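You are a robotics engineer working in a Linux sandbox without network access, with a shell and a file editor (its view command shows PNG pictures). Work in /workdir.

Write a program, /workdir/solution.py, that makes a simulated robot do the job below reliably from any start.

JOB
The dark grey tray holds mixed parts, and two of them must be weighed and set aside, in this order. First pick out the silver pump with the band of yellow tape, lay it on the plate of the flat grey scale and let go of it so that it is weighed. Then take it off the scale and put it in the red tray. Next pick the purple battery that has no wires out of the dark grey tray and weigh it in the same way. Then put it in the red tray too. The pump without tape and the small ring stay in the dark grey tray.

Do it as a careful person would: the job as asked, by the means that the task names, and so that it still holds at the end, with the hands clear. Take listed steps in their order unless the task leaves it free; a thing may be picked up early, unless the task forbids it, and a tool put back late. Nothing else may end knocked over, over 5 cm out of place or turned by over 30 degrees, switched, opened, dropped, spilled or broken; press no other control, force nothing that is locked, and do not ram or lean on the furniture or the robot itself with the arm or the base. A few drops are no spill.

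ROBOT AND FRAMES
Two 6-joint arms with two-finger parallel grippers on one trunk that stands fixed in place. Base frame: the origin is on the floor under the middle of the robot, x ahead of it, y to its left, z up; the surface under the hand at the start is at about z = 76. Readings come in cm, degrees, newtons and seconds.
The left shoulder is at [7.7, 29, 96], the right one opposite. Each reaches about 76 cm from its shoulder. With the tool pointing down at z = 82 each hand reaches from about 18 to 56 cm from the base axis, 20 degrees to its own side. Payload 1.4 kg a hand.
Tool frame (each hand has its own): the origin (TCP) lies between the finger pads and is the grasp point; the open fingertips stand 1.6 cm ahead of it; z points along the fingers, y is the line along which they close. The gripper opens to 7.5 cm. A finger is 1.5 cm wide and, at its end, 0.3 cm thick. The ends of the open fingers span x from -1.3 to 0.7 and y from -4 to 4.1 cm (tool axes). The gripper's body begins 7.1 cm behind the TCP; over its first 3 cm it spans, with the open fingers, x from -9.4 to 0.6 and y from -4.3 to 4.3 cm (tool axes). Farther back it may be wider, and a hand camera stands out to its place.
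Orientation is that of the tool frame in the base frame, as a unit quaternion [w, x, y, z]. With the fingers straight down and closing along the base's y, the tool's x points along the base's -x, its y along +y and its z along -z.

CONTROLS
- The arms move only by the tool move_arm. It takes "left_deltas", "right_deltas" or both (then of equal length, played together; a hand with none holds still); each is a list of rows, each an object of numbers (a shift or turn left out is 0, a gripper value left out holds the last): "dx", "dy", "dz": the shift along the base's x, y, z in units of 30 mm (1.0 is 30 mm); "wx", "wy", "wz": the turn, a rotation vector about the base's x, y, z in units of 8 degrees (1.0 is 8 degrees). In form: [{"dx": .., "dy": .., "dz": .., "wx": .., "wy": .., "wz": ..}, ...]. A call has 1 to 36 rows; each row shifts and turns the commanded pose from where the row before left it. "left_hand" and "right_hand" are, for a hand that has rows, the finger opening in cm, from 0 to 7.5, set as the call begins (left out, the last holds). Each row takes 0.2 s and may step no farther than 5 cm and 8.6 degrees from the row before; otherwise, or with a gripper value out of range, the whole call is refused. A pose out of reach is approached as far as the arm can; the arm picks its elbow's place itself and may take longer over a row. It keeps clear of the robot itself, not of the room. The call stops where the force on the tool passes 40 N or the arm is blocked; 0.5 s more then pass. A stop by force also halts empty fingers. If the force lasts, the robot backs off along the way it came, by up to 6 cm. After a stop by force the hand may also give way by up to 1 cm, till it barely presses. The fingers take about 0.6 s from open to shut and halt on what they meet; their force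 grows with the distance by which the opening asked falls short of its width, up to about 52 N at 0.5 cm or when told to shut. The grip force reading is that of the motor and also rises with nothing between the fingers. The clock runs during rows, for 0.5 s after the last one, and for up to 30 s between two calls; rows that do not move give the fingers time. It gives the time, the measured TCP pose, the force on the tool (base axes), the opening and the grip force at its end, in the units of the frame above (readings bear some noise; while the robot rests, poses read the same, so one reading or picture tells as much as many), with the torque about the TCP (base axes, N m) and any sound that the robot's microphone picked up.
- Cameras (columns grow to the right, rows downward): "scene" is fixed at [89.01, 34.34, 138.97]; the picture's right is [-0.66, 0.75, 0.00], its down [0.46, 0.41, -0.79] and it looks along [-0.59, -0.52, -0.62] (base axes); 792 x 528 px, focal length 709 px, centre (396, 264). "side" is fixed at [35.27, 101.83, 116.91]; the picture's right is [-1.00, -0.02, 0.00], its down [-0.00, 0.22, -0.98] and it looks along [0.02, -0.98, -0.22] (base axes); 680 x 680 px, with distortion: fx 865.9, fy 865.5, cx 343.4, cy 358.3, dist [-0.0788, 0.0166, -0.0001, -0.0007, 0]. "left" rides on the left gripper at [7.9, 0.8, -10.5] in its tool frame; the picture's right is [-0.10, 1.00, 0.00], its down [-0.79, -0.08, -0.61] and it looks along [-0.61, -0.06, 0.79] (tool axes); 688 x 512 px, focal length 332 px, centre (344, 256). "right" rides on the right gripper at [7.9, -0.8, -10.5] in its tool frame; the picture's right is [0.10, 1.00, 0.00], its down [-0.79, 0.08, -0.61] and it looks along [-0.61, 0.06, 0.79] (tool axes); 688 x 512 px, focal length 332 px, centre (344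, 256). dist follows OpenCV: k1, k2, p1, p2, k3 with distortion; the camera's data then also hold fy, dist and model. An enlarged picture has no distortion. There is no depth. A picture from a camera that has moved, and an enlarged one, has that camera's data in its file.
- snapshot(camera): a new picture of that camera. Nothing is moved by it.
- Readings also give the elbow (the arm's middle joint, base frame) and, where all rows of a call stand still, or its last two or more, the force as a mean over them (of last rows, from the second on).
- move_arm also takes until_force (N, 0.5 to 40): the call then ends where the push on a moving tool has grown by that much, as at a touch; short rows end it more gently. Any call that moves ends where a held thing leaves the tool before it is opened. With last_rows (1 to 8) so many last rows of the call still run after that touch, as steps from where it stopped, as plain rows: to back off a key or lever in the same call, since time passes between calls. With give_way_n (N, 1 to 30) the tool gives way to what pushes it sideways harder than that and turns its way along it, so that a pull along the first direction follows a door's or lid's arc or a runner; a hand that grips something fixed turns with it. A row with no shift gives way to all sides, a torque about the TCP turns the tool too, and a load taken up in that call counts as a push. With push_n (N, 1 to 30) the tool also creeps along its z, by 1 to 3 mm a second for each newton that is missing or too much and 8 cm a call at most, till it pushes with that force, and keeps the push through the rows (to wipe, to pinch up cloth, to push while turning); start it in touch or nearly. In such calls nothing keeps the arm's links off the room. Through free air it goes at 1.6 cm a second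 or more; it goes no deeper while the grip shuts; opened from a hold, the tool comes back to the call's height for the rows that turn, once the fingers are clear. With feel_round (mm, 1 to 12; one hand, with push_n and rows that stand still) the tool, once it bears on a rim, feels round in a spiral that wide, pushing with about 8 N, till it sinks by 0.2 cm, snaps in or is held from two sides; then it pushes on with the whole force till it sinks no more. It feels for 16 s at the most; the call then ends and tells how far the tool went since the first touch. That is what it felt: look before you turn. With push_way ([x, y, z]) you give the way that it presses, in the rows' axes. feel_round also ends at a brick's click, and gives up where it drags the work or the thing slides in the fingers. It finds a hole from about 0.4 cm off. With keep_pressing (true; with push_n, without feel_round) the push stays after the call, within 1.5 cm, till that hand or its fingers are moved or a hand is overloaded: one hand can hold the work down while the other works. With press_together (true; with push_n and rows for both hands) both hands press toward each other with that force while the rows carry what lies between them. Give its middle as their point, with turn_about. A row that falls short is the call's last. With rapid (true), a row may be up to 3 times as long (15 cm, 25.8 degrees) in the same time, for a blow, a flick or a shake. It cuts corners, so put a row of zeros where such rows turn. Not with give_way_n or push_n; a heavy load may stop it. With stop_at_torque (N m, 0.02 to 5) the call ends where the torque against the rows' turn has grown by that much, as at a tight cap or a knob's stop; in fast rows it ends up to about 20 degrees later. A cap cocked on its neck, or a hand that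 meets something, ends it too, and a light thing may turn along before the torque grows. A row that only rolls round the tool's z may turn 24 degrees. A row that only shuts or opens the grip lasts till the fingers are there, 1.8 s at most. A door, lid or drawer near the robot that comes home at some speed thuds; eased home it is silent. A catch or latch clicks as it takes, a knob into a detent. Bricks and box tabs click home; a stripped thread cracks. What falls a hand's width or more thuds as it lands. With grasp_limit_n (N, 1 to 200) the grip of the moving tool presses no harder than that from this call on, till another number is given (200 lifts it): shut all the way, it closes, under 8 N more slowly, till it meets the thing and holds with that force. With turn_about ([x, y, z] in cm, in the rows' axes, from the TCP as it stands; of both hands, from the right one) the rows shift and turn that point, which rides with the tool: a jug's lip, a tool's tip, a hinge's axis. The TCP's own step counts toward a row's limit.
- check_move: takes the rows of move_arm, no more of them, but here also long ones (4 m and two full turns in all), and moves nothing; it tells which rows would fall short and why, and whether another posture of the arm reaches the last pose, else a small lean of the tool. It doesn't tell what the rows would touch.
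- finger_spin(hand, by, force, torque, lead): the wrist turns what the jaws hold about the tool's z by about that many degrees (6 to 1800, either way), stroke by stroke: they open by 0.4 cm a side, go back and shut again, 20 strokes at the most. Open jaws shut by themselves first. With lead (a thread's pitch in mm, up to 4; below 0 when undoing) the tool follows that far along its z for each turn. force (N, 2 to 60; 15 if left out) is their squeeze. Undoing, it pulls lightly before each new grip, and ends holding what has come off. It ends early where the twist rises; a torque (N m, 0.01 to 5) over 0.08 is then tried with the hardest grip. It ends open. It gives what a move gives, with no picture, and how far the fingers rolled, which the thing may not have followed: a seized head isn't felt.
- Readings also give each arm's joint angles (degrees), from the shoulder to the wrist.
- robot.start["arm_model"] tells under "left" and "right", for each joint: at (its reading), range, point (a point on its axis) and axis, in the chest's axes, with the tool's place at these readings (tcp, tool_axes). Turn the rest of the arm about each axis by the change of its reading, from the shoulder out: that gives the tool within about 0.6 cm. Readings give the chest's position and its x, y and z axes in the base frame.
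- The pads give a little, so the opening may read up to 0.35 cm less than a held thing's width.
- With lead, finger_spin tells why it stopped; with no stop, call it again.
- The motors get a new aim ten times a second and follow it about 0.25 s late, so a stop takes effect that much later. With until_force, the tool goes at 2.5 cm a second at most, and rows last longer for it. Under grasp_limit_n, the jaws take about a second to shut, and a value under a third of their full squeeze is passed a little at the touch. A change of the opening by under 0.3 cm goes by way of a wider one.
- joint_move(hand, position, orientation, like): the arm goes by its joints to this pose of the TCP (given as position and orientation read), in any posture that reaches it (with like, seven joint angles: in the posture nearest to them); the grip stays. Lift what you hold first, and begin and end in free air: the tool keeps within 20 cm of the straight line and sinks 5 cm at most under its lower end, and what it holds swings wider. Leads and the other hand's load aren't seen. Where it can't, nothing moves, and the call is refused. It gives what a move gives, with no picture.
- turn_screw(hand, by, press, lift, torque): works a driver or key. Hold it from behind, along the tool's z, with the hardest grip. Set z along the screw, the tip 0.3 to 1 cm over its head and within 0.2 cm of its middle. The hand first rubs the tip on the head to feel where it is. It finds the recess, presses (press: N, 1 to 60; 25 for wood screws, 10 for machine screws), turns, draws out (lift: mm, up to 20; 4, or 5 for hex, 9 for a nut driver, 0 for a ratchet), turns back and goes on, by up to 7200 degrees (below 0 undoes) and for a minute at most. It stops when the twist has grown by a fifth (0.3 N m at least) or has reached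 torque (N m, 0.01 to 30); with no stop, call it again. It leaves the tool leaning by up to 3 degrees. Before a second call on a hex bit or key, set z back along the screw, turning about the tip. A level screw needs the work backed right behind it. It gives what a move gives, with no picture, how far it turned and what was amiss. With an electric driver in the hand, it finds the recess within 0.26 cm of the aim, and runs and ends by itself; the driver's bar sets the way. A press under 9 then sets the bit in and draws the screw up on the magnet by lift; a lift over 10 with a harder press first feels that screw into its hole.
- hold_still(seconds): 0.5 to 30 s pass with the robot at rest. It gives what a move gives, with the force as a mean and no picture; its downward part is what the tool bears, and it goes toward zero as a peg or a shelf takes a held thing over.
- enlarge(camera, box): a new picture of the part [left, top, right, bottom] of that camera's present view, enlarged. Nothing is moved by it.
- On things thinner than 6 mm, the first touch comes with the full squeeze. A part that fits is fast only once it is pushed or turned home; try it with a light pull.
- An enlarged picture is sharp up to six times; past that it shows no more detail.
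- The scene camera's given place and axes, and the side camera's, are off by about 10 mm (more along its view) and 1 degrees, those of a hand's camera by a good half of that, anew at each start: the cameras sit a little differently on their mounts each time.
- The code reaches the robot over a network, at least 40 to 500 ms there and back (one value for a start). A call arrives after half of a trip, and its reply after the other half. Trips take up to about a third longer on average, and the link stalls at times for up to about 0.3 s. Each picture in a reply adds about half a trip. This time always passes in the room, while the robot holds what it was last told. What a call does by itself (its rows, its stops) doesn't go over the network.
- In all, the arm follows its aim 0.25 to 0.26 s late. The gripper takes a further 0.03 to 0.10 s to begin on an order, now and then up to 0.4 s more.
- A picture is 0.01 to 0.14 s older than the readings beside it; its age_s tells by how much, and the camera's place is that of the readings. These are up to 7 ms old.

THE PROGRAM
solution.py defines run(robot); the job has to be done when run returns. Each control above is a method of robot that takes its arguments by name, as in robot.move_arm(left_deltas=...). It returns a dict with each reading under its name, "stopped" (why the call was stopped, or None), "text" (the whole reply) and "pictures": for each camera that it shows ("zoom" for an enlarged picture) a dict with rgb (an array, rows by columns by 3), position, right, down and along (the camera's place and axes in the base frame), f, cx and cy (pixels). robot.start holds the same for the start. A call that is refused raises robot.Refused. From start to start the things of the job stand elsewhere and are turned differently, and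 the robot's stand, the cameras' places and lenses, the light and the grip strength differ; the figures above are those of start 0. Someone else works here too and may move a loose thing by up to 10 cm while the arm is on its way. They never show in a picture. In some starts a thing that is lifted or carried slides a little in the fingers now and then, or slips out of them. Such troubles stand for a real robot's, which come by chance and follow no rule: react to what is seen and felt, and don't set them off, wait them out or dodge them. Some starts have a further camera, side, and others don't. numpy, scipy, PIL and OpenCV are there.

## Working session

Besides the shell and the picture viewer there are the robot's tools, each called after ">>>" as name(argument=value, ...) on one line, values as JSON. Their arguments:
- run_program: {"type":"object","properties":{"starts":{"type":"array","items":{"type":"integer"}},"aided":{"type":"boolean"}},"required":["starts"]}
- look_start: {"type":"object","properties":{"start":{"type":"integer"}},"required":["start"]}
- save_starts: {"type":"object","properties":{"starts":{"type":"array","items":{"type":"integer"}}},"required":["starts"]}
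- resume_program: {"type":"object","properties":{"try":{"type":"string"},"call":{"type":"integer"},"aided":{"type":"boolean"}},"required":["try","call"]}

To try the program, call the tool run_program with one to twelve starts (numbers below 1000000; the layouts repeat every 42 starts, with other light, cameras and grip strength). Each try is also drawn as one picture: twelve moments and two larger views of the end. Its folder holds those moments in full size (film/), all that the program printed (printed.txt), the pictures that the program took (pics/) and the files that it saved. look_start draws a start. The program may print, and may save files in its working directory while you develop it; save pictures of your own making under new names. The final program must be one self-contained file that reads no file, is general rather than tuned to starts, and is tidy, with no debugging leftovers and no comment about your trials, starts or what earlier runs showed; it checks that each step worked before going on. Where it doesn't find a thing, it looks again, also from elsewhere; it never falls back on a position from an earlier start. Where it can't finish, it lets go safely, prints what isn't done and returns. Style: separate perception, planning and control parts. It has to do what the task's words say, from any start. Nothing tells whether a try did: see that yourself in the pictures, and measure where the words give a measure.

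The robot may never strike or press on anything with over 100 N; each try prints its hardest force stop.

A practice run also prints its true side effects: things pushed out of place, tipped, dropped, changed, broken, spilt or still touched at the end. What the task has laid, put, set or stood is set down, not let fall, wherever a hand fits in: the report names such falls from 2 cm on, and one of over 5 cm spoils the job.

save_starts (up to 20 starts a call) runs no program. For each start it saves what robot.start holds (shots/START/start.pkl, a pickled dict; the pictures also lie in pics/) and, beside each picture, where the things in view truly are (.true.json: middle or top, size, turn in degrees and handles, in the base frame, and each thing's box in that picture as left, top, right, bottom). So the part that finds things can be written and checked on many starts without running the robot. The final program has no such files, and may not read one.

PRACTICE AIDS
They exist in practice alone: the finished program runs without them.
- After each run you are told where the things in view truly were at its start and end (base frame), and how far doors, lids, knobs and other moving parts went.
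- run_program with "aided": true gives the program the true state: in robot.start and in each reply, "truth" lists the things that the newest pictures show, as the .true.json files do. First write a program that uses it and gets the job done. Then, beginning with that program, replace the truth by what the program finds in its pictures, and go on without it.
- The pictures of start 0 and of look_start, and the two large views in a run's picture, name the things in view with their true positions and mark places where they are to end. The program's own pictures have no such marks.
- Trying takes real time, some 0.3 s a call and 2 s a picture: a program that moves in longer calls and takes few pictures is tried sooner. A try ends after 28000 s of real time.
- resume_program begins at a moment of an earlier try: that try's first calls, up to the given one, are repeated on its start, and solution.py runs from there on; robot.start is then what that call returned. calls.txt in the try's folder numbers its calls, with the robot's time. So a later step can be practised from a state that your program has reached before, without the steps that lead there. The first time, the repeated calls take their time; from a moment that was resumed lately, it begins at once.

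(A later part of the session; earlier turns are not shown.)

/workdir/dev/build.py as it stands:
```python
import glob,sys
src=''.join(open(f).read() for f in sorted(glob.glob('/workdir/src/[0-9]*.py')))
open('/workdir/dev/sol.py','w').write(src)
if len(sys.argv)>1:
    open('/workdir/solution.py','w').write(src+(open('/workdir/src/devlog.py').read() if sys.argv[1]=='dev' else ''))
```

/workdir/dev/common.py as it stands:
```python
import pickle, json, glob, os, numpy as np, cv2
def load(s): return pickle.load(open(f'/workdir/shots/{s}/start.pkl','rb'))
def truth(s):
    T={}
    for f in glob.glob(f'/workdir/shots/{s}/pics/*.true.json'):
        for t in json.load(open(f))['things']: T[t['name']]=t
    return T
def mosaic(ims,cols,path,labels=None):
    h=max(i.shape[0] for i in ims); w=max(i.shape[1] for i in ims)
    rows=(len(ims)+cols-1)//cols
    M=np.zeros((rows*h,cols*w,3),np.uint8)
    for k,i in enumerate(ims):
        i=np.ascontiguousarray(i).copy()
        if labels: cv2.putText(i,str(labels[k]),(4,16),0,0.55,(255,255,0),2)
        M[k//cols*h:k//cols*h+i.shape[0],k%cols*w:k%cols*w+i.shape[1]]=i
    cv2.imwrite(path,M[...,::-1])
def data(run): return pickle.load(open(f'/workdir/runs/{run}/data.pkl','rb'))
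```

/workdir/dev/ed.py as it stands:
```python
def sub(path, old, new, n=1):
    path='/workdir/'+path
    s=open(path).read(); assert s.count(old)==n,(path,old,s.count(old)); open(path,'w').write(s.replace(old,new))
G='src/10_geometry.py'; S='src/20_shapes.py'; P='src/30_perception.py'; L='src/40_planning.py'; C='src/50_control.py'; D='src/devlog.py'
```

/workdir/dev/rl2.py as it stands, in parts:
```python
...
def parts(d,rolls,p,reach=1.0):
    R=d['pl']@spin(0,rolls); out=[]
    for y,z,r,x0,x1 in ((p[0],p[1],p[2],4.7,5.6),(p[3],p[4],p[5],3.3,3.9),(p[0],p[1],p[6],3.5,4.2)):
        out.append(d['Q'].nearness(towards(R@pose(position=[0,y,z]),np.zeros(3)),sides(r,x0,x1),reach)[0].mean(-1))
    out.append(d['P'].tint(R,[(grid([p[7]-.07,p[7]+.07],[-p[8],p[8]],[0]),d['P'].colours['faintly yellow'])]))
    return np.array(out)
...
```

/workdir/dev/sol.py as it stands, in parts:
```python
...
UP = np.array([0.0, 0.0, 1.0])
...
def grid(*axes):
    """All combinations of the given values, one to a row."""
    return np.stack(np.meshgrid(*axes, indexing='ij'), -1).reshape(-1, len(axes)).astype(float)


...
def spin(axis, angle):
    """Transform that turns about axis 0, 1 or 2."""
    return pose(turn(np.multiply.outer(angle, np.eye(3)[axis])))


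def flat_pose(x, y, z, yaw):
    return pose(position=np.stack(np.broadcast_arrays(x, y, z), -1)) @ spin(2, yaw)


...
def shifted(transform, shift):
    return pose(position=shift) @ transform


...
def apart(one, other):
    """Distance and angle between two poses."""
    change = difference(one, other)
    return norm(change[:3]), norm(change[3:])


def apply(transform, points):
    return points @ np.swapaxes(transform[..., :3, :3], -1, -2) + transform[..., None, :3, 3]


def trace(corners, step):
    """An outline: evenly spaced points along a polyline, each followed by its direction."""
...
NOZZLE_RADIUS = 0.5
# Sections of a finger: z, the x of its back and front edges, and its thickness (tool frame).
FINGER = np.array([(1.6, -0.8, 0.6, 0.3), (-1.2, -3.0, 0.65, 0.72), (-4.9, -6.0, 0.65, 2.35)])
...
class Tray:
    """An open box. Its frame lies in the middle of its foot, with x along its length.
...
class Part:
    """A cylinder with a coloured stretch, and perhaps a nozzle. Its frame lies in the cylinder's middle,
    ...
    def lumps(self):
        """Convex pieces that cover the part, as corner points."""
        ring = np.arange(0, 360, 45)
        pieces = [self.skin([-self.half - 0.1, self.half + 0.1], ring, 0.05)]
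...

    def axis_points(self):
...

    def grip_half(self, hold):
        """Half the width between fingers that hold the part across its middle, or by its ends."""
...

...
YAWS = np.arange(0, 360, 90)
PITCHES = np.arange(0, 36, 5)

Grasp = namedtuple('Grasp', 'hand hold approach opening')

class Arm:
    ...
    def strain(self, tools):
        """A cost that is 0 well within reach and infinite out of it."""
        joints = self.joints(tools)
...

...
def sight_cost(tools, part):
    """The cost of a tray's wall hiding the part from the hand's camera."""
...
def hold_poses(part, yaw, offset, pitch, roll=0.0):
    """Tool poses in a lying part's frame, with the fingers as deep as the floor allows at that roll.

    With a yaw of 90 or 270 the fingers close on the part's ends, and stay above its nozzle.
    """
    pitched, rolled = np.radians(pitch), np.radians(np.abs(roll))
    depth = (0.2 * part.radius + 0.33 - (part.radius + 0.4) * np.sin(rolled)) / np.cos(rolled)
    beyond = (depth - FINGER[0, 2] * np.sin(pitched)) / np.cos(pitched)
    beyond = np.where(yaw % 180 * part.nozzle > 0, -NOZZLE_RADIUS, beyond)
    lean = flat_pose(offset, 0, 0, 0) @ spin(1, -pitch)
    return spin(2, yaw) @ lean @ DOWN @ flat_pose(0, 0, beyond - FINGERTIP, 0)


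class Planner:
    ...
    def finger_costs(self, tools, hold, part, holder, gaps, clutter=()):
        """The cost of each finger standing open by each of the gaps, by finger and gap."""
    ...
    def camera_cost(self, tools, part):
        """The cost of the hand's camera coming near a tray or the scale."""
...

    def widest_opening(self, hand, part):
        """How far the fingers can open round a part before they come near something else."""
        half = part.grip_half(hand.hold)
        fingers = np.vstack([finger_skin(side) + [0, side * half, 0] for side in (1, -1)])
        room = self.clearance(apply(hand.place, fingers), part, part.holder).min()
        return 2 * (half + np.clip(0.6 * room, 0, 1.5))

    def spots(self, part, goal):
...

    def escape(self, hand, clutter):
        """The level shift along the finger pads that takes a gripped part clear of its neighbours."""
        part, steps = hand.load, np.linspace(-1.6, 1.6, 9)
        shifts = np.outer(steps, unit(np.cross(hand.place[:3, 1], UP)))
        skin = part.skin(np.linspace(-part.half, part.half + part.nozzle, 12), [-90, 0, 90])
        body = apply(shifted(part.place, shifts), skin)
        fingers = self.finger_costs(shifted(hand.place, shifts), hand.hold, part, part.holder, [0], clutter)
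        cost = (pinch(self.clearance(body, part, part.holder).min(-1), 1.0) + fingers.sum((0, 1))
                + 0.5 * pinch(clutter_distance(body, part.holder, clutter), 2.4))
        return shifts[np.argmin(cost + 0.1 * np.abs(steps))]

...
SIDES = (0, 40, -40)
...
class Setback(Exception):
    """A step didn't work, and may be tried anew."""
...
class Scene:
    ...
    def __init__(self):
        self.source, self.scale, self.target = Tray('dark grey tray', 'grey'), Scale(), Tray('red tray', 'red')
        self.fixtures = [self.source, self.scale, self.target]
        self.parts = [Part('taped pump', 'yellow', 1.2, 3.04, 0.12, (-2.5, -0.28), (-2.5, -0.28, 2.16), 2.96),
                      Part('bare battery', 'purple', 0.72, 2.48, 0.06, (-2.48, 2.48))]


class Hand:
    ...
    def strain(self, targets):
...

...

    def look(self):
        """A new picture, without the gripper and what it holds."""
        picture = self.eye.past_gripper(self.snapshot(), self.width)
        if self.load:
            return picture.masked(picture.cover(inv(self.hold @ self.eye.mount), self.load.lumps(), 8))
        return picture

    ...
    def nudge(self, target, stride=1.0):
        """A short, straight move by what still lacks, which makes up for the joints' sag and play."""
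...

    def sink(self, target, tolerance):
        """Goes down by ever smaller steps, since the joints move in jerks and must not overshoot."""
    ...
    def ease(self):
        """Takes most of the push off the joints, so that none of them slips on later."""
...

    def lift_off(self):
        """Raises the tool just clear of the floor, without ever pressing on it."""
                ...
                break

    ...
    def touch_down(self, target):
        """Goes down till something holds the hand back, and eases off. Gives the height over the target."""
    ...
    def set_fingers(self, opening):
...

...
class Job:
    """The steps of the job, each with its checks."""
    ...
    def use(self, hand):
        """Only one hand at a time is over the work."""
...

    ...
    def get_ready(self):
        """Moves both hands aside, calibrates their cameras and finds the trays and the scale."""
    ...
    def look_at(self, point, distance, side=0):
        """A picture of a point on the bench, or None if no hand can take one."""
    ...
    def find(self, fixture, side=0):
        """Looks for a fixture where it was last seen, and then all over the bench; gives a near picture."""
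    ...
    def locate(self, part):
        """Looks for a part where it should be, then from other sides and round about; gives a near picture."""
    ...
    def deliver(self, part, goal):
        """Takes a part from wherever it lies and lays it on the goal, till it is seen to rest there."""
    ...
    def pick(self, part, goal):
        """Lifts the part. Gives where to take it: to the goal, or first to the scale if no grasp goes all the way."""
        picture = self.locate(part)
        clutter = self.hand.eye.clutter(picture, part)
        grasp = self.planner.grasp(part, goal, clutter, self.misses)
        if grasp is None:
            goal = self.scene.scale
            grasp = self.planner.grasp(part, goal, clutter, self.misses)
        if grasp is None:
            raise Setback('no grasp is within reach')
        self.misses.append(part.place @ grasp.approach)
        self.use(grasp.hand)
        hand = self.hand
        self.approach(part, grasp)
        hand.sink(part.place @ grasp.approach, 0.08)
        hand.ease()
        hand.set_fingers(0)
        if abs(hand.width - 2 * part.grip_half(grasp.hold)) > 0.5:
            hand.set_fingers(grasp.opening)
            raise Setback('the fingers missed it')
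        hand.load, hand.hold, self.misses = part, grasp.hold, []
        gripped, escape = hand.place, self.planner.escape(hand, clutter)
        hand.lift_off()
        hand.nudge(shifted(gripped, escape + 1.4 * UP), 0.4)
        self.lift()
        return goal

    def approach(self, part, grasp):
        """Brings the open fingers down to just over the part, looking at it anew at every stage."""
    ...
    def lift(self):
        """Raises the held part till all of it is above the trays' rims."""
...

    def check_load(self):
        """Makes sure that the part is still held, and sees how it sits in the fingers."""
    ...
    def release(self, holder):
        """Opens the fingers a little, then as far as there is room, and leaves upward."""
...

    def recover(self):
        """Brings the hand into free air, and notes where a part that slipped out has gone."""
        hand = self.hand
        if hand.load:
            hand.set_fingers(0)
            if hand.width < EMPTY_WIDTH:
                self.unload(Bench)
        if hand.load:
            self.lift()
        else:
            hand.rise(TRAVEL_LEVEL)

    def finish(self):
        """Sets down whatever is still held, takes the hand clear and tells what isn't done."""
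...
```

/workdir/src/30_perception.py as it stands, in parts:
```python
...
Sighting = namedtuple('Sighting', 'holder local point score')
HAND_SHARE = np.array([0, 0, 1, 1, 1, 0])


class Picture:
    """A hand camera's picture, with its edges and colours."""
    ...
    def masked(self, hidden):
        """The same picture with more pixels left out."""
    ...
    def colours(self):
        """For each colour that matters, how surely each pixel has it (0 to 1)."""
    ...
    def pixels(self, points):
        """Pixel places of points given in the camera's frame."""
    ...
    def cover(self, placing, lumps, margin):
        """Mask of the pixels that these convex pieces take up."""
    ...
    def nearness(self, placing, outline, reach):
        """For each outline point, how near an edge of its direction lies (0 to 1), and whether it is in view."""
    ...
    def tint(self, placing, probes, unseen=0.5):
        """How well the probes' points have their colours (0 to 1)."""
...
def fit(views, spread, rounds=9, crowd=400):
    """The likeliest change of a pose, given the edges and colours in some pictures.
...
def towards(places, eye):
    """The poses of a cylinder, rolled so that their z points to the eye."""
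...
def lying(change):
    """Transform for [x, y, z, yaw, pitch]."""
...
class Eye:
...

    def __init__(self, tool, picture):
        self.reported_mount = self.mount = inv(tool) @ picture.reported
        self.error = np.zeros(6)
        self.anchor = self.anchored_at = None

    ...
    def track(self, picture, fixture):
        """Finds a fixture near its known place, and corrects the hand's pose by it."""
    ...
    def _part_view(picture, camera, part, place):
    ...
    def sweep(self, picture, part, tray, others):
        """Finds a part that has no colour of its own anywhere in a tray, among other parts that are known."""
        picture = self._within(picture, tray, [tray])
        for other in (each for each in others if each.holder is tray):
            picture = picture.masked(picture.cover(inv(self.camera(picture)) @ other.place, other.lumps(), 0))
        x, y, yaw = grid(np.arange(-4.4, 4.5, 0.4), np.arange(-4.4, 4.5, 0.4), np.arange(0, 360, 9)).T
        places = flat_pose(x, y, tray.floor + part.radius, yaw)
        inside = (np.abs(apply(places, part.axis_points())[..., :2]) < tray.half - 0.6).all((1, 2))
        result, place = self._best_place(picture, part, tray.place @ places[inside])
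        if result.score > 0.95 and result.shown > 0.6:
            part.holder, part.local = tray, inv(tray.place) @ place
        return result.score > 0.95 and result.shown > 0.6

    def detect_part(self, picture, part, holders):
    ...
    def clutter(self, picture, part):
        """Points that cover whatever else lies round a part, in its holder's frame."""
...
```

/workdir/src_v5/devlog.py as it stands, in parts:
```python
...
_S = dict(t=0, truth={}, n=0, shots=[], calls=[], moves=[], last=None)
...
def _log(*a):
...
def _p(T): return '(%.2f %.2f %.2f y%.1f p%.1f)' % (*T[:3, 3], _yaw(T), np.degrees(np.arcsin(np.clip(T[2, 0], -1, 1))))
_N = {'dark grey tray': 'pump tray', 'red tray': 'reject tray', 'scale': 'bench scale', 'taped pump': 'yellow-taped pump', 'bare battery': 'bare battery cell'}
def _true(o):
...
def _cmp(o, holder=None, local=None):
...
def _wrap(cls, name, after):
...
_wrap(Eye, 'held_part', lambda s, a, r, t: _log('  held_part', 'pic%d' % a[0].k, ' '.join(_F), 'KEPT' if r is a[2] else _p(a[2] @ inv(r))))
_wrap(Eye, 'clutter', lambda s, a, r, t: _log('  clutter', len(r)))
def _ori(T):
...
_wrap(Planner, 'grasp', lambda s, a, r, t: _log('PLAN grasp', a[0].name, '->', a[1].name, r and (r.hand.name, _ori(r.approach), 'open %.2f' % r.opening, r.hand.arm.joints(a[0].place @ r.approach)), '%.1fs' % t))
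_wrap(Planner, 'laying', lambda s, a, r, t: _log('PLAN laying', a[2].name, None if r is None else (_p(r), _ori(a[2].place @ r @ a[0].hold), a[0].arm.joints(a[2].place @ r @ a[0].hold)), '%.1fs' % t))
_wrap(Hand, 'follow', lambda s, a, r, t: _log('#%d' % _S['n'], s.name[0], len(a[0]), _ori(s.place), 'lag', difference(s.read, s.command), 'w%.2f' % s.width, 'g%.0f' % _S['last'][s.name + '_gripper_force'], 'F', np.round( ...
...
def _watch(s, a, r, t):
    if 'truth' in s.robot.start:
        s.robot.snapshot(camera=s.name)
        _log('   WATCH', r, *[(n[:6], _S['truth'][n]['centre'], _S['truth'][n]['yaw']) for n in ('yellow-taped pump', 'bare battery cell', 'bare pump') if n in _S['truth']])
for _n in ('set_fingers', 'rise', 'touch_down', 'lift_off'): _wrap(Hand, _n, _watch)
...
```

```bash
cd /workdir/dev; cat > e7.py <<'E'
from ed import *
# shapes
sub(S,"""# Sections of a finger:""","""# A pump's spouts: the y and z of their axes, their radius and their stretch along x. Then its two terminals.
SPOUTS = [(-0.35, 0.25, 0.5, (4.7, 5.6)), (0.5, 0.35, 0.23, (3.3, 3.9))]
TERMINALS = grid([-3.27, -3.13], [-0.8, 0.8], [0])
# A pump lies still on the flats of its casing, which are so far apart.
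FLAT = 30.0
# Sections of a finger:""")
# perception
sub(P,'''        if result.score > 0.95 and result.shown > 0.6:
            part.holder, part.local = tray, inv(tray.place) @ place
        return result.score > 0.95 and result.shown > 0.6
''','''        if result.score < 0.88 or result.shown < 0.6:
            return False
        part.holder, part.local = tray, inv(tray.place) @ place
        return True

    def box_round(self, picture, part):
        """The part of the picture to enlarge for a close look at a part."""
        middle = picture.pixels(apply(inv(self.camera(picture)) @ part.place, part.axis_points())).mean(0)
        size = np.array([picture.width, picture.height])
        corner = np.clip(middle - size / 2 / ZOOM, 0, size - size / ZOOM)
        return [int(value) for value in (*corner, *(corner + size / ZOOM))]

    def roll_scores(self, picture, pump):
        """How well a close picture agrees with each of the ROLLS of a pump, by its spouts and terminals."""
        camera = self.camera(picture)
        result = fit([self._part_view(picture, camera, pump, pump.place)], [0.3, 0.3, 0.3, 3, 1])
        place = inv(camera) @ pump.place @ lying(result.change)
        beside, rolled = picture.masked(picture.cover(place, pump.lumps()[:1], 0)), place @ spin(0, ROLLS)
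        scores = picture.tint(rolled, [(TERMINALS, picture.colours['faintly yellow'])])
        for y, z, radius, stretch in SPOUTS:
            sides = np.vstack([trace(grid(stretch, [side], [0]), 0.1) for side in (-radius, radius)])
            scores += beside.nearness(towards(rolled @ flat_pose(0, y, z, 0), np.zeros(3)), sides, 2.5)[0].mean(-1)
        return scores
''')
sub(P,"""HAND_SHARE = np.array([0, 0, 1, 1, 1, 0])
""","""HAND_SHARE = np.array([0, 0, 1, 1, 1, 0])
ROLLS = np.arange(-180, 180, 2.0)
ZOOM = 2.7
""")
# planning
sub(L,"""    depth = (0.2 * part.radius + 0.33 - (part.radius + 0.4) * np.sin(rolled)) / np.cos(rolled)
""","""    depth = np.maximum((0.2 * part.radius + 0.33 - (part.radius + 0.4) * np.sin(rolled)) / np.cos(rolled), 0.16)
""")
sub(L,"""        return 2 * (half + np.clip(0.6 * room, 0, 1.5))
""","""        return 2 * (half + np.clip(0.6 * room, 0, 0.3 / max(abs(hand.place[2, 1]), 0.2)))
""")
sub(L,'''    def escape(self, hand, clutter):''','''    def regrasp(self, part, home, angle, clutter):
        """A grasp, and the pose in its tray to lay a pump down in, that turn it back by the angle or by some of it.

        The fingers lean one way to take it and the other way to lay it on one of its flats, near its home.
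        """
        tray, left = part.holder, np.arange(0, abs(angle) + FLAT / 3, FLAT)
        yaw, pitch, offset, share, aside, left = grid(YAWS[::2], PITCHES, [-0.8, 0, 0.8], [0.3, 0.5, 0.7],
                                                      np.linspace(0, 1, 5), left).T
        step = angle - np.sign(angle) * left
        first, last = -share * step, (1 - share) * step
        lean = np.maximum(np.abs(first), np.abs(last))
        holds = hold_poses(part, yaw, offset, pitch, lean)
        spots = shifted(home, -np.outer(aside, np.clip(home[:3, 3] @ home[:3, 1], -3, 3) * home[:3, 1])) @ spin(0, last)
        stages = [part.place @ spin(0, first) @ holds, tray.place @ spots @ holds]
        cost = np.where((lean > MOST_LEAN) | (np.abs(step) < FLAT / 3), np.inf, left / FLAT + (lean / MOST_LEAN) ** 2)
        for tools in stages:
            cost += self.finger_costs(tools, holds, part, tray, [0.5], clutter).sum((0, 1)) + 0.25 * offset ** 2
            cost += self.camera_cost(tools, part) + sight_cost(tools, part) / 2
        costs = np.array([cost + sum(hand.strain(tools) for tools in stages) + hand.strain(shifted(stages[0], 6 * UP))
                          for hand in self.hands])
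        which, k = np.unravel_index(costs.argmin(), costs.shape)
        if not np.isfinite(costs.min()):
            return None, None
        return Grasp(self.hands[which], holds[k], spin(0, first[k]) @ holds[k], 2 * part.radius + 1.0), spots[k]

    def escape(self, hand, clutter):''')
sub(L,"PITCHES = np.arange(0, 36, 5)\n","PITCHES = np.arange(0, 36, 5)\nMOST_LEAN = 25.0\n")
# control
sub(C,"""(-2.48, 2.48))]
""","""(-2.48, 2.48))]
        self.bystander = Part('bare pump', 'silver', 1.2, 3.04, 0.12, (-3.04, 3.04), (0.1, 2.16), 2.96)
""")
sub(C,'''        self.misses.append(part.place @ grasp.approach)
        self.use(grasp.hand)
        hand = self.hand
        self.approach(part, grasp)
        hand.sink(part.place @ grasp.approach, 0.08)
        hand.ease()
        hand.set_fingers(0)
        if abs(hand.width - 2 * part.grip_half(grasp.hold)) > 0.5:
            hand.set_fingers(grasp.opening)
            raise Setback('the fingers missed it')
        hand.load, hand.hold, self.misses = part, grasp.hold, []
        gripped, escape = hand.place, self.planner.escape(hand, clutter)
        hand.lift_off()
        hand.nudge(shifted(gripped, escape + 1.4 * UP), 0.4)
        self.lift()
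        return goal
''','''        self.grip(part, grasp)
        hand = self.hand
        gripped, escape = hand.place, self.planner.escape(hand, clutter)
        hand.lift_off()
        hand.nudge(shifted(gripped, escape + 1.4 * UP), 0.4)
        self.lift()
        return goal

    def grip(self, part, grasp):
        self.misses.append(part.place @ grasp.approach)
        self.use(grasp.hand)
        hand = self.hand
        self.approach(part, grasp)
        hand.sink(part.place @ grasp.approach, 0.08)
        hand.ease()
        hand.set_fingers(0)
        if abs(hand.width - 2 * part.grip_half(grasp.hold)) > 0.5:
            hand.set_fingers(grasp.opening)
            raise Setback('the fingers missed it')
        hand.load, hand.hold, self.misses = part, grasp.hold, []
''')
sub(C,'''    def recover(self):''','''    # ---- the pump that is to stay as it is ----

    def see_bystander(self):
        """Finds the bare pump in the dark tray. Gives the picture, or None."""
        scene = self.scene
        for side in SIDES:
            picture = self.find(scene.source, side)
            if self.hand.eye.sweep(picture, scene.bystander, scene.source, scene.parts):
                return picture
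        return None

    def measure_roll(self, pump):
        """How far a pump has rolled about its axis, from close looks from both sides."""
        scores = np.zeros(len(ROLLS))
        for side in (1, -1):
            picture = self.look_at(pump.place[:3, 3] + 10 * side * pump.place[:3, 1], Tray.viewing_distance)
            if picture and self.hand.eye.track(picture, pump.holder):
                close = self.hand.enlarge(self.hand.eye.box_round(picture, pump))
                scores += self.hand.eye.roll_scores(close, pump)
        return ROLLS[scores.argmax()]

    def turn_back(self, pump, home, angle, picture):
        """Turns a pump about its axis by the angle or by some of it, without taking it out of its tray."""
        tray = pump.holder
        grasp, spot = self.planner.regrasp(pump, home, angle, self.hand.eye.clutter(picture, pump))
        if grasp is None:
            raise Setback('no grasp is within reach')
        self.grip(pump, grasp)
        hand = self.hand
        hand.lift_off()
        hand.nudge(shifted(hand.place, 0.6 * UP))
        for height in (1.1, 0.9):
            hand.nudge(shifted(tray.place @ spot @ hand.hold, height * UP))
            hand.eye.track(hand.look(), tray)
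        self.check_load()
        hand.touch_down(tray.place @ spot @ hand.hold)
        self.release(tray)

    # ---- after a setback, and at the end ----

    def recover(self):''')
sub(C,'''    def look(self):
        """A new picture, without''','''    def enlarge(self, box):
        return Picture(self.robot.enlarge(camera=self.name, box=box)['pictures']['zoom'])

    def look(self):
        """A new picture, without''')
sub(D,"'bare battery': 'bare battery cell'}","'bare battery': 'bare battery cell', 'bare pump': 'bare pump'}")
sub(D,"_S['truth'][n]['yaw'])","_S['truth'][n]['yaw'], _S['truth'][n].get('tilt'))")
sub(D,"_wrap(Eye, 'clutter'","""_wrap(Eye, 'sweep', lambda s, a, r, t: _log('  sweep', 'pic%d' % a[0].k, r, ' '.join(_F), r and (_p(a[1].local), _cmp(a[1], a[2]))))
_wrap(Eye, 'roll_scores', lambda s, a, r, t: _log('  roll_scores', 'pic%d' % a[0].k, ' '.join(_F), ROLLS[r.argmax()], '%.2f' % r.max(), 'TRUE', _S['truth'].get('bare pump', {}).get('tilt')))
_wrap(Job, 'measure_roll', lambda s, a, r, t: _log('ROLL', r, 'TRUE', _S['truth'].get('bare pump', {}).get('tilt')))
_wrap(Eye, 'clutter'""")
sub(D,"_wrap(Planner, 'laying'","""_wrap(Planner, 'regrasp', lambda s, a, r, t: _log('PLAN regrasp', a[2], r[0] and (r[0].hand.name, _ori(r[0].approach), _ori(r[1] @ r[0].hold), _p(r[1])), '%.1fs' % t))
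_wrap(Planner, 'laying'""")
E
python3 e7.py; python3 build.py; cat > /tmp/exp.py <<'E'

def _exp(robot):
    job = Job(robot); sc = job.scene; job.get_ready(); B = sc.bystander
    job.locate(sc.parts[0]); job.see_bystander(); home = B.local.copy(); job.measure_roll(B)
    for p in sc.parts: job.deliver(p, sc.target); job.misses = []
    count = 0
    for n in range(11):
        try:
            job.recover()
            picture = job.see_bystander(); clutter = job.hand.eye.clutter(picture, B)
            job.measure_roll(B)
            true = _S['truth']['bare pump']['tilt']
            _log('STEP', n, true)
            angle = 45 if true < 10 else -true
            job.hand.eye.clutter = job.hands[0].eye.clutter = job.hands[1].eye.clutter = lambda *a: clutter
            if true < 10:
                globals()['FLAT'] = 100.; job.turn_back(B, home, 50, picture)
            else:
                job.turn_back(B, home, angle, picture)
        except Setback as s: print(s)
        globals()['FLAT'] = 30.
        for h in job.hands: h.eye.__dict__.pop('clutter', None)
    job.open_steps = []; job.finish()
run = _exp
E
sed -i "s/            job.hand.eye.clutter = job.hands.*//; s/        for h in job.hands: h.eye.__dict__.pop.*//" /tmp/exp.py
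python3 - <<'E'
from ed import *
sub(C,'''    def turn_back(self, pump, home, angle, picture):''','''    def turn_back(self, pump, home, angle, clutter):''')
sub(C,"self.planner.regrasp(pump, home, angle, self.hand.eye.clutter(picture, pump))","self.planner.regrasp(pump, home, angle, clutter)")
E
sed -i "s/, picture)$/, clutter)/" /tmp/exp.py; python3 build.py; cat t5.py | head -30
```

```text
from common import *; from sol import *; import sol,time,sys,types
np.set_printoptions(precision=0,suppress=True,linewidth=220)
def ori(T):
    R = T[:3, :3] @ DOWN[:3, :3]; y, r, p = Rotation.from_matrix(R).as_euler('ZXY', degrees=True); return '[%.1f %.1f y%.0f r%.0f p%.0f]' % (*T[:2, 3], y, r, -p)
for s in map(int,sys.argv[1:]):
    S=load(s); T=truth(s); J=Job(types.SimpleNamespace(start=S)); sc=J.scene
    for n,f in (('pump tray',sc.source),('bench scale',sc.scale),('reject tray',sc.target)): f.place=flat_pose(*T[n]['centre'][:2],76,T[n]['yaw']+90)
    print(s,*[f.place[:2,3] for f in sc.fixtures],T['reject tray']['yaw']+90)
    for n,p in zip(('yellow-taped pump','bare battery cell'),sc.parts):
        p.holder=sc.source; p.local=inv(sc.source.place)@flat_pose(*T[n]['centre'],T[n]['yaw'])@flat_pose(-1.29 if p.nozzle else 0,0,0,0)
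    cl=np.vstack([grid(np.arange(-4.9,1.2,.1),[1.4,3.8]),grid(np.arange(1.2,4.1,.1),[2.1,3.1]),[5.6,4.1]+1.35*np.c_[np.cos(np.arange(60)),np.sin(np.arange(60))]])
    for p in sc.parts:
        out='   '
        for goal in (sc.scale,sc.target):
            t0=time.time(); g=J.planner.grasp(p,goal,cl if p.holder is sc.source else cl[:0],[])
            if g is None: out+=' NONE'; break
            h=g.hand; h.hold=g.hold; h.read=p.place@g.approach; sp=J.planner.laying(h,p,goal); W=goal.place@sp@g.hold
            out+='%s %s o%.1f e%.0f -> %s (%.1f %.1f) e%.0f %.0fs | '%(h.name[0],ori(g.approach),g.opening,h.arm.joints(h.read)[2],ori(W),*sp[:2,3],h.arm.joints(W)[2],time.time()-t0)
            p.holder,p.local=goal,levelled(sp,goal.floor+p.radius)
        print(out,flush=True)
```

```bash
cd /workdir; ls; wc -l src/*.py; cat /tmp/exp.py
```

```text
dev
pics
runs
shots
solution.py
src
src_v1
src_v2
src_v3
src_v4
src_v5
start0
  124 src/10_geometry.py
  186 src/20_shapes.py
  471 src/30_perception.py
  341 src/40_planning.py
  524 src/50_control.py
  106 src/devlog.py
   31 src/droptest.py
 1783 total

def _exp(robot):
    job = Job(robot); sc = job.scene; job.get_ready(); B = sc.bystander
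    job.locate(sc.parts[0]); job.see_bystander(); home = B.local.copy(); job.measure_roll(B)
    for p in sc.parts: job.deliver(p, sc.target); job.misses = []
    count = 0
    for n in range(11):
        try:
            job.recover()
            picture = job.see_bystander(); clutter = job.hand.eye.clutter(picture, B)
            job.measure_roll(B)
            true = _S['truth']['bare pump']['tilt']
            _log('STEP', n, true)
            angle = 45 if true < 10 else -true

            if true < 10:
                globals()['FLAT'] = 100.; job.turn_back(B, home, 50, clutter)
            else:
                job.turn_back(B, home, angle, clutter)
        except Setback as s: print(s)
        globals()['FLAT'] = 30.

    job.open_steps = []; job.finish()
run = _exp
```

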